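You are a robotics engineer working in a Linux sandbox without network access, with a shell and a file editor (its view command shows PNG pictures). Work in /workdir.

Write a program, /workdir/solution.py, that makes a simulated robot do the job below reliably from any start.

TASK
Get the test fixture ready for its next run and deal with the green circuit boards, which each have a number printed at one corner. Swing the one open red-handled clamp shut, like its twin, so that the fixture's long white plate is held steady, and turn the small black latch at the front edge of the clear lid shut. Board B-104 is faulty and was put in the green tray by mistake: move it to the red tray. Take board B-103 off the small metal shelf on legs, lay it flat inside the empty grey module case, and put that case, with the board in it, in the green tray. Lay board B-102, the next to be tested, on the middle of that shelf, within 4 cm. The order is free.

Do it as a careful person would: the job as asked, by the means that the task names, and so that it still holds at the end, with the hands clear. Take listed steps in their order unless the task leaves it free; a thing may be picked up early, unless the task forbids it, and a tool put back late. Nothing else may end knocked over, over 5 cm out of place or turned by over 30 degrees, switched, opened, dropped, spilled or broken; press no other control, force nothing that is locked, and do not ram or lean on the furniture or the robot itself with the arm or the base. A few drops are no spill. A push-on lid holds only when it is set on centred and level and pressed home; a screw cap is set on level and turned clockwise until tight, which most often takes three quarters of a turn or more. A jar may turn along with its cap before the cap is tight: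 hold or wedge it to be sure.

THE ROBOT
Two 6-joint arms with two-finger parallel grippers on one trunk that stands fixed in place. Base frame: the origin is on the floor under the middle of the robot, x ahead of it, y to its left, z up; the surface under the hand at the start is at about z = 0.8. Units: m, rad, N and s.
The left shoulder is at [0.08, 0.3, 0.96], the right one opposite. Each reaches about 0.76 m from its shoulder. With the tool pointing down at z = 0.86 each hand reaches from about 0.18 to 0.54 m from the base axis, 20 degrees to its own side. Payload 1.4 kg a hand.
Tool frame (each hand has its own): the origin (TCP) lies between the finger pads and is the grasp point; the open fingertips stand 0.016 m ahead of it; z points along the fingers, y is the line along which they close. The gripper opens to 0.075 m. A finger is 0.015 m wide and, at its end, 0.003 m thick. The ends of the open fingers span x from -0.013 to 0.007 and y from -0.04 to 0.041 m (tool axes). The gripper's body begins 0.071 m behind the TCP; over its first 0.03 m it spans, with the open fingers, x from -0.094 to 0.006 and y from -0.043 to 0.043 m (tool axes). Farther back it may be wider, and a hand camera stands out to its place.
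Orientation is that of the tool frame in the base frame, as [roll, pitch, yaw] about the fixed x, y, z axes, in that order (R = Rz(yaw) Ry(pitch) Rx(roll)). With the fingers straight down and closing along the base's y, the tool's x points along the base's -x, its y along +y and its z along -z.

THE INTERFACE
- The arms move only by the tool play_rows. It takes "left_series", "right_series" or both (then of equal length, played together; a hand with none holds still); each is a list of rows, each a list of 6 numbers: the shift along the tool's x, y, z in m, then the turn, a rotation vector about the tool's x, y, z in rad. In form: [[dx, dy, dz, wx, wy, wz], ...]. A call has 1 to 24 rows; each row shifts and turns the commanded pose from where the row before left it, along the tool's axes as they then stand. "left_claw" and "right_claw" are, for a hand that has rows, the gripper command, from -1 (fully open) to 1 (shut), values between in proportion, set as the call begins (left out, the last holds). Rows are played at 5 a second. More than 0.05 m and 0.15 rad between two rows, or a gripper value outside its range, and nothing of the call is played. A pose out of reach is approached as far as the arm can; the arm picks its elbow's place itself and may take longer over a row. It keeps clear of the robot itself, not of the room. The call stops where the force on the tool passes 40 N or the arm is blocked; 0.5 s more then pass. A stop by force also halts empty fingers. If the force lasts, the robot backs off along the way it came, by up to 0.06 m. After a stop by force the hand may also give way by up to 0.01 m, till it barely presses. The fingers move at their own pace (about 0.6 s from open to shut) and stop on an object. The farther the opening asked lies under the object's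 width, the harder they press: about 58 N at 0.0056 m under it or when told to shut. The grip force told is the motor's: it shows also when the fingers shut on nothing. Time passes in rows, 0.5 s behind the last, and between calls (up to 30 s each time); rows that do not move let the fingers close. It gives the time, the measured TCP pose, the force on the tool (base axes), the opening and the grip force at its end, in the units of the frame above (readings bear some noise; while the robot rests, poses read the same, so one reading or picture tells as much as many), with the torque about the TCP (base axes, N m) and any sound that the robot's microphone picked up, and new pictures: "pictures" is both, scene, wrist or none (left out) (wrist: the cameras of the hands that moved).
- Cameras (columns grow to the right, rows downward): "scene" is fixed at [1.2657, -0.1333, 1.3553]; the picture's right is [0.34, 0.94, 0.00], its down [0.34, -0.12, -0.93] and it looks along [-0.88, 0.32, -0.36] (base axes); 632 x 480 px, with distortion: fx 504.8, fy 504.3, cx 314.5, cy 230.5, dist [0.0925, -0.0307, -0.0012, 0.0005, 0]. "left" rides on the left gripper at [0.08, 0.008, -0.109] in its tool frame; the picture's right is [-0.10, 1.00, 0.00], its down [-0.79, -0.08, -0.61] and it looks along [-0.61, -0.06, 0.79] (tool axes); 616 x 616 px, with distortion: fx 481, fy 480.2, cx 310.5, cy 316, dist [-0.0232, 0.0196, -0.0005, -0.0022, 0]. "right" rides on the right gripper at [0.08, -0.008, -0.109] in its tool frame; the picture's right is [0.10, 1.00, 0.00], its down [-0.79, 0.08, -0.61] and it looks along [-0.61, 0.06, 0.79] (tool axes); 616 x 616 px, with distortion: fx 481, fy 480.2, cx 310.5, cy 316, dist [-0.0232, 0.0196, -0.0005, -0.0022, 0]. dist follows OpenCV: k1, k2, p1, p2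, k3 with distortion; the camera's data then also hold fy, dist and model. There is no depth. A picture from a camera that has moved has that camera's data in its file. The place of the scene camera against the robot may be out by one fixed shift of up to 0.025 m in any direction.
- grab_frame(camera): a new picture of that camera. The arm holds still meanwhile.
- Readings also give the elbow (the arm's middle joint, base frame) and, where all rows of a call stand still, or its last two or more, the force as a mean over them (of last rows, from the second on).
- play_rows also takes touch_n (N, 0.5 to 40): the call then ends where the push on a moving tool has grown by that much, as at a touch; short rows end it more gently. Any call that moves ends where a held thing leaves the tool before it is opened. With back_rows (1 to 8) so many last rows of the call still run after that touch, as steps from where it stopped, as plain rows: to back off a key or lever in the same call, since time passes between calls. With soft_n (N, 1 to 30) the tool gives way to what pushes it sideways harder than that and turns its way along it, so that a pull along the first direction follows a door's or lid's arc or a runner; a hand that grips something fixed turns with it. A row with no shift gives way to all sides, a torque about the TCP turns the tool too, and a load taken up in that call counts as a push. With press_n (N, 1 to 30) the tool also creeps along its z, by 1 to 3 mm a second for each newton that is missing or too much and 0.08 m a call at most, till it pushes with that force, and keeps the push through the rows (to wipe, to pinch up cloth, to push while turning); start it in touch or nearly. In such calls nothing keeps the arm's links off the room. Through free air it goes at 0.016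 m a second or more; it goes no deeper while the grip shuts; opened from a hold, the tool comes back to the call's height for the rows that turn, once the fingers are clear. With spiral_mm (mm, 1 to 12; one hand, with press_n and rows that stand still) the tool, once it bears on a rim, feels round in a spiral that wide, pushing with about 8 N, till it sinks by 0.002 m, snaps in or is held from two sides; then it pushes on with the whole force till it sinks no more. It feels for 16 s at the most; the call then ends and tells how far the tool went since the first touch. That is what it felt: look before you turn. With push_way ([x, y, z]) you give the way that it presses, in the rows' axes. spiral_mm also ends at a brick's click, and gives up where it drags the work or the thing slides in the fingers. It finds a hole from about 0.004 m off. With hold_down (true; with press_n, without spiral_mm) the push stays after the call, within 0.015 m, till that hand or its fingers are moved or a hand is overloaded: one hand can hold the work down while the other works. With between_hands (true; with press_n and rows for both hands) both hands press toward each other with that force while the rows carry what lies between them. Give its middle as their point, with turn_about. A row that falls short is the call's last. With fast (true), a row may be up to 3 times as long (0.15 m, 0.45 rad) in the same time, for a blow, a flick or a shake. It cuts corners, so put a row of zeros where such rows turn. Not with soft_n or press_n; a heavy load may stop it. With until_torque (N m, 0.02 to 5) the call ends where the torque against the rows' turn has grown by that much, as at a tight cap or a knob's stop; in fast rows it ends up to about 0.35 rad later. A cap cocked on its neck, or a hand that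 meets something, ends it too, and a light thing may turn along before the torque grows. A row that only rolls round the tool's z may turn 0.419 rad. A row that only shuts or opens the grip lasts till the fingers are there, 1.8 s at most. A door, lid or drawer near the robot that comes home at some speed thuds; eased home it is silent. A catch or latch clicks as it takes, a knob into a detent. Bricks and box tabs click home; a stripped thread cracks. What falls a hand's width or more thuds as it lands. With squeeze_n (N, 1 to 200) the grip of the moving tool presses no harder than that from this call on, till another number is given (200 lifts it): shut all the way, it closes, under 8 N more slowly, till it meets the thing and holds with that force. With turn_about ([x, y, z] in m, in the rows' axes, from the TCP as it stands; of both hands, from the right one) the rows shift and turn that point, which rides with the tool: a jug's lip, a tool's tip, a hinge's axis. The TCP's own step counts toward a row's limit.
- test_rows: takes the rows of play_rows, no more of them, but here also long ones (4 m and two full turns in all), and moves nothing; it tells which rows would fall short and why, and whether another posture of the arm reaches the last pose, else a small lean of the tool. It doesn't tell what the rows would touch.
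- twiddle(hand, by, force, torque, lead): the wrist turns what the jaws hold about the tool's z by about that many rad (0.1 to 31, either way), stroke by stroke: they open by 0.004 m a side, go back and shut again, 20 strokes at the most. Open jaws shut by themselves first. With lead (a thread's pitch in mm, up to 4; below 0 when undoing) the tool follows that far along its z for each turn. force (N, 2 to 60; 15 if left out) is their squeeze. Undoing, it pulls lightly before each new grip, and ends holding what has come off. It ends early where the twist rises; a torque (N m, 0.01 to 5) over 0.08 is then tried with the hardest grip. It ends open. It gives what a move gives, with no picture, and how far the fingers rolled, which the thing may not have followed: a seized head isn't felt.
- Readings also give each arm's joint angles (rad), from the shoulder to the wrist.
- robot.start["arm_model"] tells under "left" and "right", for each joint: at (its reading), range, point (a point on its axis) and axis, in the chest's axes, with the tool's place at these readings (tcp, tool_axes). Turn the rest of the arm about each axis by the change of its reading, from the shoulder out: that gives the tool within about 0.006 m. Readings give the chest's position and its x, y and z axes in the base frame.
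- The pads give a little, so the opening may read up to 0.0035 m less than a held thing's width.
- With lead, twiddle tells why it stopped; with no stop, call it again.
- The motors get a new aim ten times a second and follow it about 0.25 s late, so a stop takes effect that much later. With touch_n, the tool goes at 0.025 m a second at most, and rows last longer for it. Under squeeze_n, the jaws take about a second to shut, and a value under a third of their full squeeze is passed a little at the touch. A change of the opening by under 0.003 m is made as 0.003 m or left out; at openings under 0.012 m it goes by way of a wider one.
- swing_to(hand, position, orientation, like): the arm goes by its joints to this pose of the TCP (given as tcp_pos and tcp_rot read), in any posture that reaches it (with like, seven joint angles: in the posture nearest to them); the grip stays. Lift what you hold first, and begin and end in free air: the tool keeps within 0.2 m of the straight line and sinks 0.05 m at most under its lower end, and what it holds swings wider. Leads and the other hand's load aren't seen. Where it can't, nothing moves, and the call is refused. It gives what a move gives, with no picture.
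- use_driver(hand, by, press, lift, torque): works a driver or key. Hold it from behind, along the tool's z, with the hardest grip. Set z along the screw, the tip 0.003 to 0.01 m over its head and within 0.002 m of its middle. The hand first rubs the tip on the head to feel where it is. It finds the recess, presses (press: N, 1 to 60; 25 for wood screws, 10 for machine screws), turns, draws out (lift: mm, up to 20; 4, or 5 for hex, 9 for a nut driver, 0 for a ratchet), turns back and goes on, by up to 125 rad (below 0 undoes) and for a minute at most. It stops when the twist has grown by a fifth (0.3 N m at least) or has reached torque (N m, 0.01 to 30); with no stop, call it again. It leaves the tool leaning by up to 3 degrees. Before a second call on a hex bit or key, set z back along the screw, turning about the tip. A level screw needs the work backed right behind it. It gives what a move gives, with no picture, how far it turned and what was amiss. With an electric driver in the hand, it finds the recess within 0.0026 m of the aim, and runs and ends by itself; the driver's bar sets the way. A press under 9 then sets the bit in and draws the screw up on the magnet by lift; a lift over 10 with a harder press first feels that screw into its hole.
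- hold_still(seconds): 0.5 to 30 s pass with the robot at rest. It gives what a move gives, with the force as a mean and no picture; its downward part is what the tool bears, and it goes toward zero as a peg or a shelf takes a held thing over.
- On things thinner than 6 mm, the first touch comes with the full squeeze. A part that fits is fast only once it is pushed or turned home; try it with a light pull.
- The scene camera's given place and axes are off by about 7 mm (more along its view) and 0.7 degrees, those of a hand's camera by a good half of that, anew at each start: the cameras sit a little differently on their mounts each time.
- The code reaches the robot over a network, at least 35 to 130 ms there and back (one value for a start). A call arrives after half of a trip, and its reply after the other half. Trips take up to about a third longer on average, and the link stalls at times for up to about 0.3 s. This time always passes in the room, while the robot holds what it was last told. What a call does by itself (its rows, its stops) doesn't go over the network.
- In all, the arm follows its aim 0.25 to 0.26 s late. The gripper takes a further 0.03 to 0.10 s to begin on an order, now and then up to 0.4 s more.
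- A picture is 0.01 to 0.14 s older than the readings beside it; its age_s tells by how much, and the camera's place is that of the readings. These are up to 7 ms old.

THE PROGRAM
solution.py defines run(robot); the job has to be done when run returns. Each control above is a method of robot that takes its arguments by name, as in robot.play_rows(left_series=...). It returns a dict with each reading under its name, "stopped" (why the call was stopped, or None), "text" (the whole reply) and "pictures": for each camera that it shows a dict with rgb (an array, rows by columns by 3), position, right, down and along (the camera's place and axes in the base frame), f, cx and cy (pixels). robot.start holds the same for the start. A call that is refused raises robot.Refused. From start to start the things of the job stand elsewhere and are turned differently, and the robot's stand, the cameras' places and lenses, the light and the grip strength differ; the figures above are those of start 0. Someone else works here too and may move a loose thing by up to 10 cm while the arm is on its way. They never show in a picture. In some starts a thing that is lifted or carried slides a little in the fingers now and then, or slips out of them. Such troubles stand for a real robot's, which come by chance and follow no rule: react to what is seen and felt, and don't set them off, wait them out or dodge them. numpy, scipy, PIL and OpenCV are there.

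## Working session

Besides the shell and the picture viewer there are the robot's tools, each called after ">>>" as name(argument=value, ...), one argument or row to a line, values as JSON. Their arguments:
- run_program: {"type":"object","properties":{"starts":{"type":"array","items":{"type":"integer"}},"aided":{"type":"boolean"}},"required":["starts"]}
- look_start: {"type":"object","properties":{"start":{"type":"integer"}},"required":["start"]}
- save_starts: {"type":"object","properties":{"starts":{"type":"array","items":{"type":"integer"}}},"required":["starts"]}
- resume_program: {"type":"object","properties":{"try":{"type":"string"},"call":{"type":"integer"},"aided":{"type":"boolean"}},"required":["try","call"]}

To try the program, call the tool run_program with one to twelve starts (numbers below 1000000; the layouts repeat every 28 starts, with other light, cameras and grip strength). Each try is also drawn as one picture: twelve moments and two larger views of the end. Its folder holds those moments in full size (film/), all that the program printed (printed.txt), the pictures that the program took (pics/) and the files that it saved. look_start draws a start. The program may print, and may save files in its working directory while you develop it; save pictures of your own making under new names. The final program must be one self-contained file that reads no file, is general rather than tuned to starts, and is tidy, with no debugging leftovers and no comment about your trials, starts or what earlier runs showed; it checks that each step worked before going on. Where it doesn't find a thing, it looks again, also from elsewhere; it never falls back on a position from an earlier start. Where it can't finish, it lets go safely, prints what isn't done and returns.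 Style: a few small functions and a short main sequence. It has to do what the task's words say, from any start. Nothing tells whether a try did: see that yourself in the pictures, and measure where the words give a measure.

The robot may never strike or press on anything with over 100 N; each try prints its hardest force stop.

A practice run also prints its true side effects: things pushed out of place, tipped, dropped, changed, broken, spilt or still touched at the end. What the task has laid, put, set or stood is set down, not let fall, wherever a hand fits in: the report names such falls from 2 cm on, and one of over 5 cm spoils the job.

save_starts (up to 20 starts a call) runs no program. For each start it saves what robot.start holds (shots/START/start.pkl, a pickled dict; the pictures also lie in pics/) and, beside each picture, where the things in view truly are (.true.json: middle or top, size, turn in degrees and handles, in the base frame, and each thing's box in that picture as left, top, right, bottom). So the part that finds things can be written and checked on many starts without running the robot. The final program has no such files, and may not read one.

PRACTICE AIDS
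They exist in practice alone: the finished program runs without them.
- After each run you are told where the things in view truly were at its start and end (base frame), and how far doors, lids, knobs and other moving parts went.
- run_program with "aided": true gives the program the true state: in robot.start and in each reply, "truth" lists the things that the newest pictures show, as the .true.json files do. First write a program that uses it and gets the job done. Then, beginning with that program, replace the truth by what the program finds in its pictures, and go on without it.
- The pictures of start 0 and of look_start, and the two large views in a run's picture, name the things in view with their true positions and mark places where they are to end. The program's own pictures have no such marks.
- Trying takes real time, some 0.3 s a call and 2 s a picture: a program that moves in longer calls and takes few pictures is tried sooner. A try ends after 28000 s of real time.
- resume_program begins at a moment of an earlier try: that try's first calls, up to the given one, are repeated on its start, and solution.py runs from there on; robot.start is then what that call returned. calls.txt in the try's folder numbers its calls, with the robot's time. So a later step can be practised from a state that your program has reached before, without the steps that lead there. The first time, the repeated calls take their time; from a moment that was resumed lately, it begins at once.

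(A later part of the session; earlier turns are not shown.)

```bash
cd /workdir; cat src/p5.py; cat src/p3.py
```

```text
from p4 import *

SURVEY = [(-15, .16, 1.02, 12), (20, .16, 1.02, 12), (55, .16, 1.02, 12), (55, .2, 1.07, 21), (25, .2, 1.07, 21),
          (-5, .2, 1.07, 21), (0, .22, 1.12, 31), (35, .22, 1.12, 31), (30, .35, 1.18, 40), (0, .35, 1.18, 40)]
TRAY_FLOOR = shift(z=0.0034)


def polar(arm, inward, r, z, tilt):
    azimuth = -np.sign(arm.base[1]) * inward * DEG
    return at((arm.base[0] + r * np.cos(azimuth), arm.base[1] + r * np.sin(azimuth), z), aim(azimuth, tilt * DEG))


def home(arm):
    return polar(arm, -35, 0.2, 1.03, 15)


def best_view(arm, point, distance, obstacles, aside=0.):
    """The cost of the best tool pose that has the point in clear sight, and that pose."""
    swing, tilt, far = (grid.ravel() for grid in np.meshgrid(np.arange(-90, 91, 15) * DEG, np.arange(0, 61, 10) * DEG, (0.85, 1, 1.2, 1.45)))
    poses = at(point, aim(bearing(arm, point) + swing, tilt)) @ pose(-apply(arm.lens(), np.outer(far * distance, (0, -0.28, 1))))
    sight = (poses @ arm.lens())[:, :3, 3] - point
    reach = arm.solve(poses)[1]
    cost = 3 * abs(far - 1) + 0.5 * (swing - aside) ** 2 + 2 * tilt ** 2 + 0.005 / reach.clip(0.005)
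    clear = obstacles.distance(point + sight[:, None] * np.linspace(0.3, 1, 8)[:, None]).min(1) > 0.025
    cost[~clear | (obstacles.room(arm, poses, arm.gap) < 2 * MARGIN) | (reach < 0.005)] = np.inf
    return cost.min(), poses[cost.argmin()]


class World:
    """What is known of the things around the robot, and the arms that move among them."""

    def __init__(self, robot):
        self.arms, self.things = [Arm(robot, side) for side in ("left", "right")], {}
        self.sightings, self.seen, self.busy, self.drift = [], {}, self.arms, np.zeros(3)
        self.pic, self.chance = None, np.random.default_rng(0)

    def station(self):
        """The frame of the fixed things: the shelf's, shifted by what a hand finds at the fixture."""
        return pose(self.drift) @ self.things["shelf"].pose

    def obstacles(self, arm, without=None):
        """All that the arm must keep clear of, while the other arm is at home."""
        other, = (other for other in self.arms if other is not arm)
        fixed = STATION + [box for name, box in LEVER_BOXES.items() if name != without]
        station = (self.station(), fixed) if "shelf" in self.things else (np.eye(4), UNEXPLORED)
        parked = pose(other.base, (0, 0, bearing(other, home(other)[:3, 3]))), [(-130, 290, -70, 70, 40, 400)]
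        return Obstacles([(frame, np.divide(boxes, 1000)) for frame, boxes in ((np.eye(4), ROOM), station, parked)]
                         + [(thing.pose, thing.shape.boxes) for name, thing in self.things.items() if name != without])

    def travel(self, arm, goal):
        """Send the other arm home, then take this one to the goal."""
        for mover, target in [(other, home(other)) for other in self.busy if other is not arm] + [(arm, goal)]:
            legs = route(mover, target, self.obstacles(mover))
            if legs is None:
                raise Trouble("no free way")
            for leg in legs:
                mover.go(leg)
        self.busy = [arm]

    def look_round(self, shifted=0.):
        """A round of pictures by both hands."""
        pics = []
        for arm in self.arms:
            arm.open_to(0.075)
            for inward, *view in SURVEY:
                self.travel(arm, polar(arm, inward + shifted, *view))
                pics.append(arm.picture())
        return pics

    def views(self, arm, things, sides):
        """Pictures from each side of whichever of the things the arm sees best."""
        for aside in sides:
            cost, view = min((best_view(arm, thing.pose[:3, 3], 0.3, self.obstacles(arm), aside) for thing in things), key=lambda v: v[0])
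            if np.isfinite(cost):
                self.travel(arm, view)
                yield arm.picture()

    def calibrate_on_shelf(self, arm):
        """Make sure of an arm's calibration near the fixture."""
        shelf, self.drift = self.things["shelf"], np.zeros(3)
        for pic in self.views(arm, [shelf], (-0.6, 0.6)):
            guess = inv(pic.camera()) @ shelf.pose
            fits = [fit_near(pic, shelf, self.things.values()), *search(pic, SHELF, SHELF_TOP, [WIDE])]
            fits = [fit._replace(pose=SHELF.nearest_twin(fit.pose, guess)) for fit in fits if fit.score > 0.45]
            self.sightings += [sighting(pic, shelf, fit) for fit in fits if alike(fit.pose, guess, 0.05, 0.15)][:1]
            note("shelf view", *fits, *[(pic.camera() @ fit.pose - shelf.pose)[:3, 3] * 1000 for fit in fits])  #DEV
            calibrate(self.sightings, (100, 30, 10, 4, 3))

    def survey(self, shifted):
        """Calibrate the arms and find the things of the job."""
        pics, things = self.look_round(shifted), {}
        for arm in self.arms:
            arm.find_fingertips([pic for pic in pics if pic.arm is arm])
        sightings = calibrate_on_boards(pics)
        for arm in self.arms[::-1] if sightings else ():
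            pics += self.views(arm, {s.thing for s in sightings}, (0, -0.7, 0.7)[:max(0, 6 - sum(s.arm is arm for s in sightings))])
        self.sightings = calibrate_on_boards(pics)
        for name, shape, z in (("shelf", SHELF, SHELF_TOP), ("green tray", GREEN_TRAY, TABLE), ("red tray", RED_TRAY, TABLE), ("case", CASE, TABLE)):
            places = locate(pics, shape, z)
            if not places:
                raise Trouble(f"the {name} was not found")
            things[name] = Thing(shape, shape.nearest_twin(places[0], np.eye(4)))
        things["B-104"], things["B-103"] = Thing(BOARD, things["green tray"].pose @ TRAY_FLOOR), Thing(BOARD, things["shelf"].pose)
        elsewhere = Obstacles([(things["shelf"].pose, np.divide(STATION, 1000)), (things["green tray"].pose, [centred(.085, .075, -.02, .02)])])
        loose = [s.thing.pose for s in self.sightings if elsewhere.distance(s.thing.pose[:3, 3]) > 0]
        if not loose:
            raise Trouble("B-102 was not found")
        self.things = {**things, "B-102": Thing(BOARD, levelled(min(loose, key=lambda T: norm(T[:2, 3])), TABLE))}

    def look(self, arm, wanted=None):
        """Take a picture and learn from it; returns whether it shows the wanted thing, which is also sought around its last place."""
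        self.pic = pic = arm.picture()
        things = list(self.things.values())
        if arm.held and not arm.held.grip.edge_on:
            fit = fit_held(pic)
            note("held", fit, *([] if fit.pose is None else [(arm.lens() @ fit.pose - arm.held.pose)[:3, 3] * 1000]))  #DEV
            arm.held.pose = arm.lens() @ fit.pose if fit.score else arm.held.pose
        fits = {name: (best_fit if name == wanted else fit_near)(pic, thing, things) for name, thing in self.things.items()}
        fits = {name: fit for name, fit in fits.items() if fit.score > 0.4 and fit.share > 0.3 or fit.score and name == wanted}
        self.sightings += [sighting(pic, self.things[name], fit) for name, fit in fits.items()
                           if alike(pic.camera() @ fit.pose, self.things[name].pose, 0.02, 0.1)]
        calibrate(self.sightings, (10, 4, 3))
        self.seen = {name: resting(self.things[name].shape, pic.camera() @ fit.pose) for name, fit in fits.items()}
        if wanted in fits and not alike(self.seen[wanted], self.things[wanted].pose, 0.004, 0.04):
            note("MOVED", wanted, (self.seen[wanted] - self.things[wanted].pose)[:3, 3] * 1000)  #DEV
            self.things[wanted] = Thing(self.things[wanted].shape, self.seen[wanted], 0.003)
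            self.sightings.append(sighting(pic, self.things[wanted], fits[wanted]))
        report(self, pic, fits, wanted)  #DEV
        return wanted in fits

    def look_about(self, name):
        """Try for a good look at a thing, at its last place and then round about it."""
        thing = self.things[name]
        for x, y, aside in (0, 0, 0), (0, 0, 0.7), (-.08, 0, 0), (.08, 0, 0), (0, -.1, -0.4), (0, .1, 0.4):
            point, distance = thing.pose[:3, 3] + (x, y, 0), 0.19 + 1.7 * thing.shape.half[0]
            views = {arm: best_view(arm, point, distance, self.obstacles(arm), aside) for arm in self.arms}
            arm = min(views, key=lambda arm: views[arm][0] - 0.3 * (arm in self.busy))
            if np.isfinite(views[arm][0]):
                self.travel(arm, views[arm][1])
                if self.look(arm, name):
                    return True
        return False

    def alternatives(self, lost):
        """How else a thing may lie: on the shelf, if that is close by and empty, other side up, or where a round of pictures suggests."""
        others, shelf = [thing for thing in self.things.values() if thing is not lost], levelled(self.station())
        flipped = {BOARD: [BACK], BACK: [BOARD]}.get(lost.shape, [])
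        if lost.shape is BOARD and norm((shelf - lost.pose)[:2, 3]) < 0.2 and unclaimed(shelf, lost, others, 0.1):
            yield Thing(BOARD, shelf, 0.003)
        yield from (Thing(shape, levelled(lost.pose, TABLE), 0.003) for shape in flipped)
        pics = self.look_round(self.chance.uniform(-10, 10))
        for shape in lost.shape, *flipped:
            found = [Thing(shape, T, 0.003) for T in locate(pics, shape, TABLE + 0.002, others) if norm((T - lost.pose)[:2, 3]) < 0.4]
            yield from [thing for thing in found if unclaimed(thing.pose, thing, others)][:2]

    def find(self, name):
        """Get a look at a thing, unless the last picture shows it."""
        lost = self.things[name]
        if name in self.seen or self.look_about(name):
            return
        for thing in self.alternatives(lost):
            self.things[name] = thing
            if self.look_about(name):
                return
        self.things[name] = lost
        raise Trouble(f"{name} was not found")
from p2 import *

WIDE, NEAR, ASLANT = [.005, .005, .008, .04, .04, .04], [.004, .004, .002, .008, .008, .04], [.005, .005, .008, .08, .08, .05]
Sighting = namedtuple("Sighting", "arm q thing pose whitening")


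class Thing:
    """A thing where it lies now, with how surely (m) its height is known, and whether it is propped up on something."""

    def __init__(self, shape, where, slack=0.0005):
        self.shape, self.pose, self.height = shape, where, where[2, 3]
        self.propped = tilted(where) or 0.01 < self.height - TABLE < 0.04
        self.slack = 0.03 if self.propped else slack


def tilted(T):
    return T[2, 2] < 0.995


def levelled(T, z=None):
    return shift(*T[:2, 3], T[2, 3] if z is None else z) @ turn(2, np.arctan2(T[1, 0] - T[0, 1], T[0, 0] + T[1, 1]))


def resting(shape, T):
    """The pose T made level, unless it is clearly tilted; a tray is always flat on the table."""
    return levelled(T, TABLE) if shape.rough else T if tilted(T) else levelled(T)


def sighting(pic, thing, fit):
    noise = inv(fit.information) + np.diag([0.0005 + 0.002 * fit.pose[2, 3]] * 3 + [0.004] * 3) ** 2 * (25 if thing.shape.rough else 1)
    return Sighting(pic.arm, pic.q, thing, fit.pose, np.linalg.cholesky(inv(noise)).T)


def calibrate(sightings, doubts=(4, 3)):
    """Fit the arms' errors and the things' poses to all sightings; the odd ones out count for less."""
    n, arms, things = len(ERRORS), *(list(dict.fromkeys(getattr(s, key) for s in sightings)) for key in ("arm", "thing"))
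    cuts = np.cumsum([0] + [n] * len(arms) + [6] * len(things))
    slot = {item: np.arange(a, b) for item, a, b in zip(arms + things, cuts, cuts[1:])}
    nudge = np.eye(n + 7)[:, 1:] * 1e-6
    nudged = pose(nudge[:, n:n + 3], nudge[:, n + 3:])
    for doubt in doubts if sightings else ():
        weights = np.concatenate([ERRORS ** -2] * len(arms) + [np.array([1, 1, t.slack, 10 * t.slack, 10 * t.slack, 10]) ** -2 for t in things])
        H = np.diag(weights)
        g = weights * np.concatenate([arm.errors for arm in arms] + [six(inv(levelled(t.pose, t.height)) @ t.pose) for t in things])
        for s in sightings:
            r = six(inv(s.arm.camera(s.q, s.arm.errors + nudge[:, :n]) @ s.pose) @ s.thing.pose @ nudged) @ s.whitening.T
            J, weight, index = (r[1:] - r[0]) / 1e-6, 1 / (1 + r[0] @ r[0] / doubt ** 2), np.r_[slot[s.arm], slot[s.thing]]
            H[np.ix_(index, index)] += weight * J @ J.T
            g[index] += weight * J @ r[0]
        step = -np.linalg.solve(H, g)
        for arm in arms:
            arm.errors = arm.errors + step[slot[arm]]
        for thing in things:
            thing.pose = thing.pose @ pose(*step[slot[thing]].reshape(2, 3))


def blockers(pic, things, but=None):
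    """What may hide an edge, in the camera's frame."""
    held = [(pic.arm.held.shape, inv(pic.arm.lens()) @ pic.arm.held.pose)] if pic.arm.held else []
    return held + [(thing.shape, inv(pic.camera()) @ thing.pose) for thing in things if thing is not but]


def fit_near(pic, thing, things):
    """The thing's fit where it is thought to be; a fit that strays from there counts as a miss."""
    guess = inv(pic.camera()) @ thing.pose
    if not 0.05 < guess[2, 3] < 0.62:
        return NO_FIT
    fit = fit_edges(pic, thing.shape, guess, NEAR, blockers(pic, things, thing), colours=False)
    return fit if fit.pose is None or alike(guess, fit.pose, 0.008 + 0.015 * guess[2, 3], 0.1) else fit._replace(score=0)


def fit_held(pic):
    """The held thing's fit; between the finger pads it can only slide and swivel, and mostly it stays put."""
    def trust(fit):
        T = lens @ fit.pose
        slid, swivelled = norm(six(inv(held.pose) @ T).reshape(2, 3), axis=1)
        return fit.score - 50 * norm((held.pinched(T) - T)[:3, 3]) - 4 * slid - 0.8 * swivelled

    held, lens = pic.arm.held, pic.arm.lens()
    across = np.abs(held.pose[1, :3])
    spread = np.r_[0.004 - 0.0036 * across, 0.005 + 0.06 * across]
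    slides = [(0, 0, 0, 0.3), (0, 0, 0, 1), *product((-0.005, 0.003), (0.003, 0.011), (-0.12, 0.12), [1]), (0, 0.006, 0, 1), (0, 0.013, 0, 1)]
    fits = [fit_edges(pic, held.shape, inv(lens) @ pose((x, 0, z), (0, swivel, 0)) @ held.pinched(held.pose), width * spread, colours=False)
            for x, z, swivel, width in slides]
    return max((fit for fit in fits if fit.score > 0.35), key=trust, default=NO_FIT)


def unclaimed(where, thing, things, within=0.045):
    """Whether no other thing of this one's kind is known to lie there."""
    return not any(alike(other.pose, where, within, 4) for other in things if other.shape is thing.shape and other is not thing)


def fits_around(pic, thing, things):
    """Fits of the thing's shape within a hand's length of its last place, or fallen from there to the table."""
    found = []
    for z in (thing.height, TABLE) if thing.height > TABLE + 0.007 else (thing.height,):
        for fit in search(pic, thing.shape, z, (NEAR, WIDE), blockers(pic, things, thing)):
            where = pic.camera() @ fit.pose
            if fit.share > 0.3 and norm((where - thing.pose)[:2, 3]) < 0.17 and -0.007 < where[2, 3] - z < 0.014 and unclaimed(where, thing, things):
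                found.append(fit._replace(pose=thing.shape.nearest_twin(fit.pose, inv(pic.camera()) @ thing.pose)))
    return found


def fits_propped(pic, thing, things):
    """Fits of the thing's shape where it has fallen onto something else."""
    found = []
    for fit in search(pic, thing.shape, TABLE + 0.015, [ASLANT], blockers(pic, things, thing), SLOPES):
        where = pic.camera() @ fit.pose
        if fit.share > 0.3 and Thing(thing.shape, where).propped and unclaimed(where, thing, things, 0.015):
            found.append(fit)
    return found


def best_fit(pic, thing, things):
    """The thing's fit where it was or, if one is clearly better, where it has been moved to."""
    def doubt(fit):
        return 0.1 * (not alike(pic.camera() @ fit.pose, thing.pose, 0.025, 0.3))

    def merit(fit):
        return fit.score * fit.share ** 0.3 - doubt(fit) - 12 * min(abs((pic.camera() @ fit.pose)[2, 3] - thing.height), 0.004)

    fits = [fit_near(pic, thing, things), *fits_around(pic, thing, things)]
    flat = max(fit.score for fit in fits)
    if flat < 0.55 and not thing.shape.rough:
        fits += [fit for fit in fits_propped(pic, thing, things) if fit.score > max(flat + 0.08, 0.5)]
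    return max((fit for fit in fits if fit.score and fit.score - doubt(fit) > 0.33), key=merit, default=NO_FIT)


def locate(pics, shape, z, things=()):
    """Where the shape lies flat at height z: the places that the pictures vote for, the surest first."""
    votes = []
    for pic in (pic for pic in pics if pic.camera()[2, 3] > z + 0.1):
        for fit in search(pic, shape, z, [NEAR], blockers(pic, things)):
            T = pic.camera() @ fit.pose
            if abs(T[2, 3] - z) < 0.012 and T[2, 2] > 0.997:
                votes.append(((fit.score - 0.3) * fit.share, pic, levelled(T, z)))

    def support(T):
        agree = [(vote, pic) for vote, pic, other in votes if alike(shape.nearest_twin(other, T), T, 0.025, 0.15)]
        return sum({pic: vote for vote, pic in sorted(agree, key=lambda a: a[0])}.values())

    places = []
    for vote, _, T in sorted(votes, key=lambda v: -support(v[2]) - v[0]):
        places += [] if any(alike(T, other, 0.05, 4) for other in places) else [T]
    locate.dbg = [support(T) for T in places]  #DEV
    return places


def calibrate_on_boards(pics):
    """A first calibration, from the boards that the pictures show at about the table's height."""
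    boards, sightings = [], []
    for pic in pics:
        pic.boards = search(pic, BOARD, TABLE, [WIDE]) if pic.boards is None else pic.boards
        for fit in pic.boards:
            place = levelled(pic.camera() @ fit.pose, TABLE + 0.002)
            if fit.score > 0.55 and fit.share > 0.42:
                boards += [] if any(alike(b.pose, place, 0.07, 0.3) for b in boards) else [Thing(BOARD, place, 0.002)]
                sightings.append(sighting(pic, min(boards, key=lambda b: norm(b.pose - place)), fit))
    calibrate(sightings, (100, 30, 10, 5, 3, 3))
    return sightings
```

```bash
cd /workdir; cat src/p0.py src/p1.py src/p2.py
```

```text
"""Readies the test fixture (clamp and latch) and sorts the circuit boards.

The things are found by fitting their edges in the pictures of the hands' cameras; the same fits calibrate the arms.
The fixture's parts are sought from the shelf, which is fixed beside it. Poses are 4 x 4 transforms in m.
"""
from collections import Counter, namedtuple
from contextlib import suppress
from functools import cache
from itertools import accumulate, product

import cv2
import numpy as np
from scipy.optimize import least_squares
from scipy.sparse.csgraph import dijkstra
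from scipy.spatial.transform import Rotation

inv = np.linalg.inv
norm = np.linalg.norm
DEG = np.pi / 180


class Trouble(Exception):
    """A step didn't work out; it may be tried again."""


def pose(xyz=(0, 0, 0), rot=None):
    """Homogeneous transform(s) from position(s) and rotation vector(s)."""
    xyz, rot = np.broadcast_arrays(np.asarray(xyz, float), np.zeros(3) if rot is None else rot)
    T = np.zeros(xyz.shape[:-1] + (4, 4))
    T[..., :3, :3] = Rotation.from_rotvec(rot.reshape(-1, 3).copy()).as_matrix().reshape(xyz.shape + (3,))
    T[..., :3, 3], T[..., 3, 3] = xyz, 1
    return T


def turn(axis, angle):
    """Turn(s) about the x, y or z axis (0, 1, 2)."""
    i, j = (axis + 1) % 3, (axis + 2) % 3
    T = np.tile(np.eye(4), np.shape(angle) + (1, 1))
    T[..., i, i] = T[..., j, j] = np.cos(angle)
    T[..., j, i], T[..., i, j] = np.sin(angle), -np.sin(angle)
    return T


def shift(x=0., y=0., z=0.):
    T = np.eye(4)
    T[:3, 3] = x, y, z
    return T


def six(T):
    """Position and rotation vector of a transform."""
    rot = Rotation.from_matrix(T[..., :3, :3].reshape(-1, 3, 3)).as_rotvec()
    return np.concatenate([T[..., :3, 3], rot.reshape(T.shape[:-2] + (3,))], -1)


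def apply(T, points):
    return np.asarray(points, float) @ np.swapaxes(T[..., :3, :3], -1, -2) + (T[..., None, :3, 3] if T.ndim > 2 else T[:3, 3])


def aim(azimuth, tilt, roll=0.):
    """Tool orientation: leaning from straight down by tilt toward azimuth, rolled about the fingers."""
    return turn(2, azimuth) @ turn(1, np.pi - np.asarray(tilt)) @ turn(2, roll)


def at(xyz, T):
    T = np.array(T)
    T[..., :3, 3] = xyz
    return T
from p0 import *

TABLE, SHELF_TOP = 0.8, 0.961
FLAT = [np.eye(4)]
SLOPES = FLAT + [shift(z=z) @ turn(2, way * DEG) @ turn(0, 16 * DEG) for z in (-0.02, 0, 0.02) for way in range(0, 360, 60)]


def pieces(ring, length):
    """Both ends (m) of the pieces of a level rectangle (x0, x1, y0, y1, z in mm)."""
    x0, x1, y0, y1, z = ring[:5]
    corners = np.array([(x0, y0, z), (x1, y0, z), (x1, y1, z), (x0, y1, z), (x0, y0, z)], float)
    cuts = np.vstack([np.linspace(a, b, int(norm(b - a) / length) + 1, endpoint=False) for a, b in zip(corners, corners[1:])])
    return np.stack([cuts, np.roll(cuts, -1, 0)], 1) / 1000


class Shape:
    """A thing's boxes (x0, x1, y0, y1, z0, z1) and level rectangles of edges (x0, x1, y0, y1, z), in mm.

    The first rectangle is its outline; a sixth number, 1 or -1, keeps only the near or the far edges.
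    Further rectangles are named by the colour that lies along them. Posts are both ends of upright edges.
    A fit needs the least share of the edges in view.
    """

    def __init__(self, boxes, rings, piece=12.3, symmetry=1, rough=False, least=0.2, posts=(), **colours):
        self.boxes, self.rough, self.least = np.array(boxes, float).reshape(-1, 3, 2) / 1000, rough, least
        self.half, self.height = np.array(rings[0][1:4:2]) / 1000, rings[0][4] / 1000
        edges = [(pieces(ring, piece), sum(ring[5:])) for ring in rings] + [(np.reshape(posts, (-1, 2, 3)) / 1000, 0)]
        self.ends = np.vstack([ends for ends, _ in edges])
        self.facing = np.vstack([np.cross(ends[:, 1] - ends[:, 0], (0, 0, side)) for ends, side in edges])
        self.flips, self.twins = turn(2, np.array([0, np.pi] if symmetry == 1 else [0])), turn(2, 2 * np.pi * np.arange(symmetry) / symmetry)
        self.colours = {name: pieces(ring, piece / 2)[:, 0] for name, ring in colours.items()}

    def nearest_twin(self, T, other):
        """Of the poses that look just like T, the one that is turned most like the other."""
        return max(T @ self.twins, key=lambda twin: twin[:3, 0] @ other[:3, 0])

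    def hides(self, T, points):
        """Whether the shape at T lies between the camera and each point (all in the camera's frame)."""
        eye = inv(T)[:3, 3]
        ray = (apply(inv(T), points) - eye)[:, None, :, None] + 1e-12
        t = np.sort((self.boxes + (2e-4, -2e-4) - eye[:, None]) / ray, -1)
        enter, leave = t[..., 0].max(-1), t[..., 1].min(-1)
        return ((enter < leave) & (enter < 1) & (leave > 0)).any(1)


def centred(x, y, *rest):
    return (-x, x, -y, y, *rest)


def walls(x, y, inner_x, inner_y, z):
    return [(-x, x, -y, -inner_y, 0, z), (-x, x, inner_y, y, 0, z), (-x, -inner_x, -y, y, 0, z), (inner_x, x, -y, y, 0, z)]


CAN, CONNECTOR, LABEL = (-12.9, 32.9, -25.9, 13.9), (-12.3, 22.2, 21.8, 32.3), (-44.8, -10, -34.2, -24.3)
BOARD = Shape([centred(47, 36, 0, 2), (*CAN, 2, 17.1), (*CONNECTOR, 2, 10.4), (-40, -21, 12, 20, 2, 11)],
              [centred(47, 36, 2, -1), centred(47, 36, 0, 1), (*CAN, 17.1), (*CAN, 2), (*CONNECTOR, 10.4), (*CONNECTOR, 2), (*LABEL, 2.2)],
              posts=[((x, y, z), (x, y, z + 7.5)) for x, y, z in product(CAN[:2], CAN[2:], (2, 9.5))], green=centred(43, 33, 2), pale=(-4, 24, -17, 5, 17))
BACK = Shape([centred(47, 36, 15, 17), centred(33, 26, 0, 15)], [centred(47, 36, 17, -1), centred(47, 36, 15, 1)], 8.2, 2, least=0.28, olive=centred(40, 29, 17))
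SOCKET = (52.5, 69, -13, 13)
CASE_BOXES = walls(52.2, 41.1, 49, 38, 14.5) + [centred(52.2, 41.1, 0, 1.8), (*SOCKET, 0, 13.5)]
CASE_RINGS = [centred(52.2, 41.1, 14.5), centred(52.2, 41.1, 0, 1), centred(49, 38, 14.5), (*SOCKET, 13.5), (*SOCKET, 0, 1)]
CASE = Shape(CASE_BOXES, CASE_RINGS + [centred(49, 38, 1.8)], pale=centred(30, 20, 2), dark=(56, 67, -11, 11, 13.5))
FULL_CASE = Shape(CASE_BOXES + [centred(33, 26, 0, 19)], CASE_RINGS, least=0.16, dark=(56, 67, -11, 11, 13.5))
SHELF = Shape([centred(64, 63.6, -7.5, -5)], [centred(64, 63.6, 0), centred(64, 63.6, -7.5, 1)], 14, 4, pale=centred(57, 57, 0))
TRAY_BOXES = walls(84.7, 74.5, 80.8, 70.9, 21.5)
TRAY_RINGS = [centred(85, 75, 21.5, -1), centred(85, 75, 0, 1)]
GREEN_TRAY, RED_TRAY = (Shape(TRAY_BOXES, TRAY_RINGS, 12.3, 2, True, 0.11, **{colour: centred(76, 66, 15)}) for colour in ("green", "red"))


def sample(image, uv):
    flat = uv.astype(np.float32).reshape(len(uv), -1, 2)
    values = cv2.remap(image, flat[..., 0], flat[..., 1], cv2.INTER_LINEAR, borderMode=cv2.BORDER_REPLICATE)
    return values.reshape(uv.shape[:-1] + image.shape[2:])


class Picture:
    """An undistorted picture of a hand's camera, with the state of the arm that took it."""

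    def __init__(self, data, arm):
        self.K = np.array([[data["f"], 0, data["cx"]], [0, data["fy"], data["cy"]], [0, 0, 1]])
        self.rgb = cv2.undistort(data["rgb"], self.K, np.array(data["dist"])).astype(np.float32)
        self.tone = np.sqrt(cv2.GaussianBlur(self.rgb, (0, 0), 0.7) / 255 + 0.02)
        self.arm, self.q, self.gap, self.boards = arm, arm.q, arm.gap, None
        self.mask_hand()

    def camera(self):
        return self.arm.camera(self.q)

    def project(self, points):
        return points[..., :2] / np.maximum(points[..., 2:], 0.01) * np.diag(self.K)[:2] + self.K[:2, 2]

    def mask_hand(self):
        """Mark what the hand leaves free, and balance the colours on the bright part of that."""
        self.free = np.pad(np.ones(np.subtract(self.rgb.shape[:2], 10), np.float32), 5)
        for side in (-1, 1):
            tip, knee, root = ([(x, side * (self.gap / 2 + y), z) for x in (back, .007) for y in (0, thick)]
                               for back, thick, z in [(-.008, .004, .017), (-.025, .009, -.012), (-.094, .027, -.06)])
            body = [(x, side * y, z) for x in (-.094, .007) for y in (-.01, .07) for z in (-.06, -.085)]
            for part in (tip + knee, knee + root, body):
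                hull = cv2.convexHull(self.project(apply(inv(self.arm.lens()), part)).astype(np.int32))
                cv2.fillConvexPoly(self.free, hull, 0)
                cv2.polylines(self.free, [hull], True, 0, 6)
        pixels = self.rgb[self.free > 0][::20]
        self.white = np.median(pixels[pixels.min(1) >= np.percentile(pixels.min(1), 70)], 0)

    def shows(self, shape, T):
        """Whether a fair share of the shape at T (camera frame) has the colours that it should have."""
        for colour, points in shape.colours.items():
            uv = self.project(apply(T, points))
            seen = (sample(self.free, uv) > 0.5) & ~shape.hides(T, apply(T, points))
            if coloured(sample(self.rgb, uv)[seen] / self.white, colour).sum() < 0.3 * seen.sum() - 0.5:
                return False
        return True


def coloured(rgb, colour):
    r, g, b = np.moveaxis(rgb + 0.02, -1, 0)
    red, green, dark = r > 1.5 * g, g > 1.13 * np.sqrt(r * b), r + g + b < 1.25
    return {"red": red, "green": green, "dark": dark, "pale": ~(red | green | dark), "olive": (r > 1.15 * b) & (abs(r - g) < 0.2 * g)}[colour]


def edges_in_view(pic, shape, T, others):
    """Which edge pieces of the shape at T the picture shows."""
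    a, b = (apply(T, shape.ends[:, i]) for i in (0, 1))
    seen = (((inv(T)[:3, 3] - shape.ends.mean(1)) * shape.facing).sum(1) >= 0) & (norm(pic.project(b) - pic.project(a), axis=1) > 3)
    for points in (0.9 * a + 0.1 * b, 0.1 * a + 0.9 * b):
        seen &= (sample(pic.free, pic.project(points)) > 0.9) & ~shape.hides(T, points)
        for other, where in others:
            seen &= ~other.hides(where, points)
    return seen


def edge_contrasts(pic, shape, T, others, reach):
    """For each edge piece in view: the contrast across it, and how it moves (px) with the shape's pose."""
    ends = shape.ends[edges_in_view(pic, shape, T, others)]
    if len(ends) < shape.least * len(shape.ends):
        return None, None
    a, b, mid = pic.project(apply(T, ends[:, 0])), pic.project(apply(T, ends[:, 1])), ends.mean(1)
    normal = (b - a)[:, ::-1] * (1, -1) / norm(b - a, axis=1)[:, None]
    along = a[:, None] + (b - a)[:, None] * np.linspace(0.1, 0.9, 9)[:, None]
    scale = max(1, 0.28 / T[2, 3])
    tone = sample(pic.tone, along[:, :, None] + normal[:, None, None] * np.arange(-reach - 0.5, reach + 1, 0.5)[:, None] * scale)
    step = np.sort(tone[:, :, 2:] - tone[:, :, :-2], 1)[:, 2:-2].mean(1)
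    moved = pic.project(apply(T @ pose(np.eye(6)[:, :3] * 1e-5, np.eye(6)[:, 3:] * 1e-5), mid))
    pic.dbg = (a, b)  #DEV
    return norm(step, axis=2), ((moved - pic.project(apply(T, mid))) * normal).sum(2).T / 1e-5 / scale


def edge_peaks(contrast, faint):
    """Strength (0 to 1) and offset (px) of each local maximum of the contrast."""
    left, mid, right = contrast[:, :-2], contrast[:, 1:-1], contrast[:, 2:]
    strength = np.where((mid > left) & (mid >= right), mid ** 2 / (mid ** 2 + faint ** 2 + (0.25 * mid.max(1, keepdims=True)) ** 2), 0)
    offset = np.arange(mid.shape[1]) - (mid.shape[1] - 1) / 2 + 0.5 * (left - right) / np.minimum(left - 2 * mid + right, -1e-9)
    return strength, np.where(strength > 0, offset / 2, 99)


def likely_step(strength, J, off, spread, width):
    """The change of pose that lays the most edge pieces on peaks, by ever narrower random tries."""
    rng, mean, cov = np.random.default_rng(0), np.zeros(6), np.diag(spread * width) ** 2
    near = np.lib.stride_tricks.sliding_window_view(np.pad(strength, ((0, 0), (12, 12))), 25, 1)
    for blur in np.array((3, 2.5, 2, 1.5, 1.2, 1, 0.8)) * max(width, 0.6):
        table = (near * np.exp(-0.5 * (np.arange(-12, 13) / 2 / blur) ** 2)).max(-1)
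        tries = rng.multivariate_normal(mean, cov, 1500)
        column = np.clip(np.rint(2 * tries @ J.T).astype(int) + table.shape[1] // 2, 0, table.shape[1] - 1)
        score = table[np.arange(len(J)), column].sum(1) - 0.3 * (((tries + off) / spread) ** 2).sum(1)
        best = tries[np.argsort(-score)[:40]]
        mean, cov = best[:10].mean(0), np.cov(best.T) * 1.3
    return mean


Fit = namedtuple("Fit", "score pose information share")
NO_FIT = Fit(0, None, None, 0)


def fit_edges(pic, shape, guess, spread, others=(), colours=True):
    """The shape's pose in the camera's frame near the guess; the score is the share of its edges that were found."""
    T, spread = guess, np.array(spread)
    for width, blur in ((1, 0), (0.3, 0), (0, 1.5), (0, 1), (0, 0.7), (0, 0.7)):
        contrast, J = edge_contrasts(pic, shape, T, others, 30 if width else 12)
        if J is None:
            return NO_FIT
        (strength, offsets), off = edge_peaks(contrast, 0.06 if shape.rough else 0.012), six(inv(guess) @ T)
        if width:
            step = likely_step(strength, J, off, spread, width)
        else:
            weight = strength * np.exp(-0.5 * (offsets / blur) ** 2)
            offset, weight = offsets[np.arange(len(J)), weight.argmax(1)], weight.max(1)
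            information = 4 * J.T @ (J * weight[:, None])
            step = np.linalg.solve(information + np.diag(spread ** -2), 4 * J.T @ (weight * offset) - off / spread ** 2)
        T = T @ pose(step[:3], step[3:])
    pic.dbgw = weight  #DEV
    chance = np.mean([(strength * np.exp(-0.5 * ((offsets - aside) / blur) ** 2)).max(1) for aside in (-10, -8, -6, -4, 4, 6, 8, 10)])
    score = (weight.mean() - chance) / (1 - chance) * (not colours or pic.shows(shape, T))
    return Fit(score, T, information + np.diag([0.05 ** -2] * 3 + [0.5 ** -2] * 3), len(J) / len(shape.ends))


def outline_places(pic, shape, z, slopes):
    """Likely places for the shape on a surface at height z, or on slopes from there, by its outline as seen square on."""
    camera, cell, found = pic.camera(), shape.half[0] / 19, []
    ray = camera[:3, :3] @ (0, -0.15, 1)
    centre = camera[:3, 3] + ray * np.clip((z - camera[2, 3]) / min(ray[2], -0.1), 0, 0.6)
    x, y = np.mgrid[-0.28:0.28:cell, -0.28:0.28:cell] if slopes is FLAT else np.mgrid[-0.16:0.16:cell, -0.16:0.16:cell]
    grid = np.stack([x, y, 0 * x + shape.height], -1)
    nx, ny = np.rint(shape.half / cell).astype(int)
    for slope, yaw in product(slopes, np.arange(0, 180, 6) * DEG):
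        frame = shift(*centre[:2], z) @ slope @ turn(2, yaw)
        uv = pic.project(apply(inv(camera) @ frame, grid))
        view, free = sample(pic.tone, uv), cv2.erode(sample(pic.free, uv), None)
        gx, gy = (cv2.transform(cv2.Sobel(view, -1, *d) ** 2, np.ones((1, 3))) for d in ((0, 1), (1, 0)))
        sides = []
        for across, along, axis, n, size in ((gx, gy, 0, nx, (2 * ny, 1)), (gy, gx, 1, ny, (1, 2 * nx))):
            line = cv2.blur(np.where(free > 0.9, across / (across + 6 * along + 0.01), 0.25), size)
            line = cv2.dilate(line, np.ones((3, 1) if axis == 0 else (1, 3)))
            sides += [np.roll(line, n, axis), np.roll(line, -n, axis)]
        score = np.prod(sides, 0) * free
        for i, j in np.argwhere((score == cv2.dilate(score, np.ones((21, 21)))) & (score > 0.02)):
            found.append((score[i, j], frame @ shift(*grid[i, j, :2])))
    places = []
    for _, T in sorted((f for f in found if abs(f[1][2, 3] - z) < 0.015), key=lambda f: -f[0]):
        if len(places) < (4 if slopes is FLAT else 10) and not any(alike(T, P, 0.015, 0.15) for P in places) and any(pic.shows(shape, inv(camera) @ T @ flip) for flip in shape.flips):
            places.append(T)
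    return places


def alike(A, B, distance, angle):
    return norm(A[:3, 3] - B[:3, 3]) < distance and norm(six(inv(A) @ B)[3:]) < angle


def search(pic, shape, z, spreads, others=(), slopes=FLAT):
    """The fits of the shape on a surface at about height z, the best first."""
    fits = [fit_edges(pic, shape, inv(pic.camera()) @ place @ flip, spread, others)
            for place, flip, spread in product(outline_places(pic, shape, z, slopes), shape.flips, spreads)]
    return sorted((fit for fit in fits if fit.score > 0.35), key=lambda f: -f.score)
from p1 import *

ERRORS = np.array([.01, .02, .02, .04, .04, .04, .01, .005, .005, .005, .02, .002, .002, .002, .003, .007, .007, .007])
BACKLASH = np.array([.002, 0, 0, 0, .0014, 0])
FRICTION, FRICTION_PER_M = np.array([.0035, .002, .006, .003, .005, .005]), np.array([0, .02, 0, 0, 0, 0])
LEAST_BENDS = 0.26, 0.38


class Arm:
    """One arm: its kinematics, corrected by the errors found so far, and its moves.

    Joints: azimuth, three pitches, wrist yaw, roll. Errors: joint offsets, base shift and turn, hand shift, camera turn.
    While a nearly straight elbow moves, the hand strays from its readings; so it is kept a little bent, and slowed down.
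    """

    def __init__(self, robot, side):
        self.robot, self.side, self.errors, self.lag = robot, side, np.zeros(len(ERRORS)), np.zeros(6)
        self.held, self.clicks, self.least_bend = None, 0, LEAST_BENDS[0]
        model, chest, real = robot.start["arm_model"][side], robot.start["chest position"], [0, 1, 3, 4, 5, 6]
        p, axis = np.array(model["point"])[real] + chest, np.array(model["axis"])[real]
        s = np.sign(axis[0, 2])
        self.sign, self.zero = np.array([s, 1, 1, 1, s, s]), np.array([0, 0, 0, 0, np.pi / 2, 0])
        self.limits = np.sort((np.array(model["range"])[real] - self.zero[:, None]) * self.sign[:, None])
        wrist, q = p[5] + axis[5] * ((p[4] - p[5]) @ axis[5]), self.angles(model["at"])
        self.base = np.r_[p[0, :2], p[1, 2]]
        self.length = [norm(b - a) for a, b in zip([self.base, *p[1:4]], [*p[1:4], wrist])]
        self.bend = q[1] + q[2] - np.arccos((p[3, 2] - p[2, 2]) / self.length[2])
        self.hand = shift(*np.array(model["tool_axes"]) @ (np.add(model["tcp"], chest) - wrist))
        self.q = self.angles(robot.start[side + "_joint angles"])
        self.read(robot.start)
        data = robot.start["pictures"][side]
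        axes = Rotation.from_matrix(np.c_[data["right"], data["down"], data["along"]])
        self.mount = inv(self.tool()) @ pose(data["position"], axes.as_rotvec())

    def angles(self, reading):
        return (np.array(reading)[[0, 1, 3, 4, 5, 6]] - self.zero) * self.sign

    def read(self, reply):
        motors = self.angles(reply[self.side + "_joint angles"])
        self.q, self.gap = np.clip(self.q, motors - BACKLASH, motors + BACKLASH), reply[self.side + "_finger_gap"]

    def frames(self, q, errors=None):
        """Frames of elbow, wrist pitch, wrist centre and tool at these joint readings."""
        errors, (l0, l1, l2, l3) = self.errors if errors is None else errors, self.length
        q = np.moveaxis(q + errors[..., :6], -1, 0)
        shoulder = pose(self.base + errors[..., 6:9], errors[..., 9:12]) @ turn(2, q[0]) @ shift(x=l0) @ turn(1, q[1])
        elbow = shoulder @ shift(z=l1) @ turn(1, q[2] - self.bend)
        pitch = elbow @ shift(z=l2) @ turn(1, q[3] + self.bend)
        wrist = pitch @ shift(z=l3) @ turn(0, q[4])
        return elbow, pitch, wrist, wrist @ turn(2, q[5]) @ self.hand @ pose(errors[..., 12:15])

    def tool(self):
        return self.frames(self.q)[-1]

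    def lens(self, errors=None):
        """The camera in the tool's frame."""
        return pose(rot=(self.errors if errors is None else errors)[..., 15:]) @ self.mount

    def camera(self, q, errors=None):
        return self.frames(q, errors)[-1] @ self.lens(errors)

    def solve(self, T):
        """Joint readings for tool pose(s), and the reach in m that is left (below zero: can't be reached)."""
        l0, l1, l2, l3 = self.length
        T = inv(pose(self.base + self.errors[6:9], self.errors[9:12])) @ T @ inv(self.hand @ pose(self.errors[12:15]))
        w = T[..., :3, 3]
        azimuth = np.arctan2(w[..., 1], w[..., 0])
        R = turn(2, -azimuth) @ T
        pitch = np.arctan2(R[..., 0, 2], R[..., 2, 2]) % (2 * np.pi)
        r, z = np.hypot(w[..., 0], w[..., 1]) - l0 - l3 * np.sin(pitch), w[..., 2] - l3 * np.cos(pitch)
        d, longest = np.hypot(r, z), abs(l1 + l2 * np.exp(1j * self.least_bend))
        elbow = np.arccos(np.clip((d * d - l1 * l1 - l2 * l2) / (2 * l1 * l2), -1, np.cos(self.least_bend)))
        upper = np.arctan2(r, z) - np.arctan2(l2 * np.sin(elbow), l1 + l2 * np.cos(elbow))
        q = np.stack([azimuth, upper, elbow + self.bend, pitch - upper - elbow - self.bend,
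                      -np.arcsin(np.clip(R[..., 1, 2], -1, 1)), np.arctan2(R[..., 1, 0], R[..., 1, 1])], -1) - self.errors[:6]
        play = np.minimum(q - self.limits[:, 0], self.limits[:, 1] - q).min(-1)
        return q, np.minimum(longest + 0.004 - d, 0.1 * play)

    def between(self, A, B, step=0.03):
        """Poses from A to B, on an arc about the shoulder and turning evenly."""
        ends = np.array([A, B])[:, :3, 3] - self.base
        ends = np.c_[np.arctan2(ends[:, 1], ends[:, 0]), np.hypot(ends[:, 0], ends[:, 1]), ends[:, 2]]
        start = turn(2, -ends[0, 0]) @ A
        rot, way = six(inv(start) @ turn(2, -ends[1, 0]) @ B)[3:], ends[1] - ends[0]
        rows = int(max(norm(way * (ends[:, 1].max(), 1, 1)), 0.25 * (norm(rot) + abs(way[0]))) / step) + 1
        t = np.arange(1, rows + 1)[:, None] / rows
        azimuth, r, z = (ends[0] + t * way).T
        return at(self.base + np.c_[r * np.cos(azimuth), r * np.sin(azimuth), z], turn(2, azimuth) @ start @ pose(rot=t * rot))

    def play(self, rows, **options):
        try:
            reply = self.robot.play_rows(**{self.side + "_series": np.asarray(rows).tolist()}, **options)
        except self.robot.Refused as refusal:
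            raise Trouble(refusal)
        self.read(reply)
        self.clicks += "click" in reply["text"]
        return reply

    def paced(self, poses):
        """The joint readings along the poses, with more rows the straighter the elbow is."""
        q = np.vstack([self.q, self.solve(poses)[0]])
        rows = 1 + 7 * abs(np.diff(1 / np.maximum(q[:, 2] - self.bend, self.least_bend)))
        return np.concatenate([np.linspace(a, b, int(n) + 1)[1:] for a, b, n in zip(q, q[1:], rows)])

    def follow(self, poses, **options):
        """Move through the poses, each joint aimed ahead by as much as its friction holds it back."""
        def ahead(lag, dq):
            return np.where(abs(dq) > 0.004 / len(path), np.sign(dq) * np.maximum(band, lag * np.sign(dq)), lag)

        joints, friction = self.paced(poses), FRICTION + FRICTION_PER_M * norm(poses[-1, :2, 3] - self.base[:2])
        for part in np.array_split(joints, (len(joints) + 21) // 22):
            path = np.vstack([self.q, part])
            band, most = BACKLASH + friction * (1 if len(part) > 1 else 0.65), friction + 0.007
            aims = path + list(accumulate(np.diff(path, axis=0), ahead, initial=self.lag.clip(-most, most)))
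            aims[0] = self.q + self.lag
            rows = six(inv(self.frames(aims[:-1], 0 * ERRORS)[-1]) @ self.frames(aims[1:], 0 * ERRORS)[-1])
            parts = np.maximum(norm(rows[:, :3], axis=1) / 0.049, norm(rows[:, 3:], axis=1) / 0.149)
            reply = self.play(np.vstack([rows / np.maximum(parts, 1)[:, None], np.zeros((2, 6))]), **options)
            stopped = reply["stopped"] or "out of reach" in reply["text"] and "the arm fell short"
            trace(self, path, aims, stopped)  #DEV
            self.lag = (aims[-1] - self.q).clip(-most, most) * (not stopped)
            if stopped:
                raise Trouble(stopped)

    def go(self, T, step=0.03, **options):
        self.follow(self.between(self.tool(), T, step), **options)

    def settle(self, T, tolerance, tries=4):
        """Go slowly to T and correct for what friction leaves; returns how far off the tool stays."""
        for _ in range(tries):
            self.go(T, 0.006)
            note("settle", (self.tool() - T)[:3, 3] * 1000, six(inv(T) @ self.tool())[3:] / DEG)  #DEV
            if alike(self.tool(), T, tolerance, 0.015):
                break
        return norm((self.tool() - T)[:3, 3])

    def open_to(self, gap):
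        """Open or shut the fingers; a gap of zero grips."""
        if abs(gap - self.gap) > 0.002:
            self.play(np.zeros((5, 6)), **{self.side + "_claw": float(np.clip(1 - gap / 0.0375, -1, 1))})

    def picture(self):
        return Picture(self.robot.grab_frame(camera=self.side)["pictures"][self.side], self)

    def find_fingertips(self, pics):
        """Shift the camera's mount so that the open fingertips lie where the pictures show them."""
        brightest, seen = np.max([pic.rgb.mean(2) for pic in pics], 0), []
        tips = apply(inv(self.mount), [(0.006, side * (self.gap / 2 + 0.0015), 0.016) for side in (-1, 1)])
        for u, v in pics[0].project(tips).astype(int):
            window = brightest[v - 45:v + 70, u - 45:u + 45]
            dark = window < (np.percentile(window[-20:], 10) + np.median(window[:20])) / 2
            labels = cv2.connectedComponents(dark.astype(np.uint8))[1]
            rows, columns = np.nonzero(labels == np.bincount(labels[-1], dark[-1]).argmax())
            top = rows < rows.min() + 6
            seen.append((u - 45 + columns[top].mean(), v - 48.2 + rows[top].mean()))
        fit = least_squares(lambda t: (pics[0].project(tips - t) - seen).ravel(), np.zeros(3))
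        if np.abs(fit.fun).max() < 3 and norm(fit.x) < 0.025:
            self.mount = self.mount @ shift(*fit.x)
        for pic in pics:
            pic.mask_hand()
```

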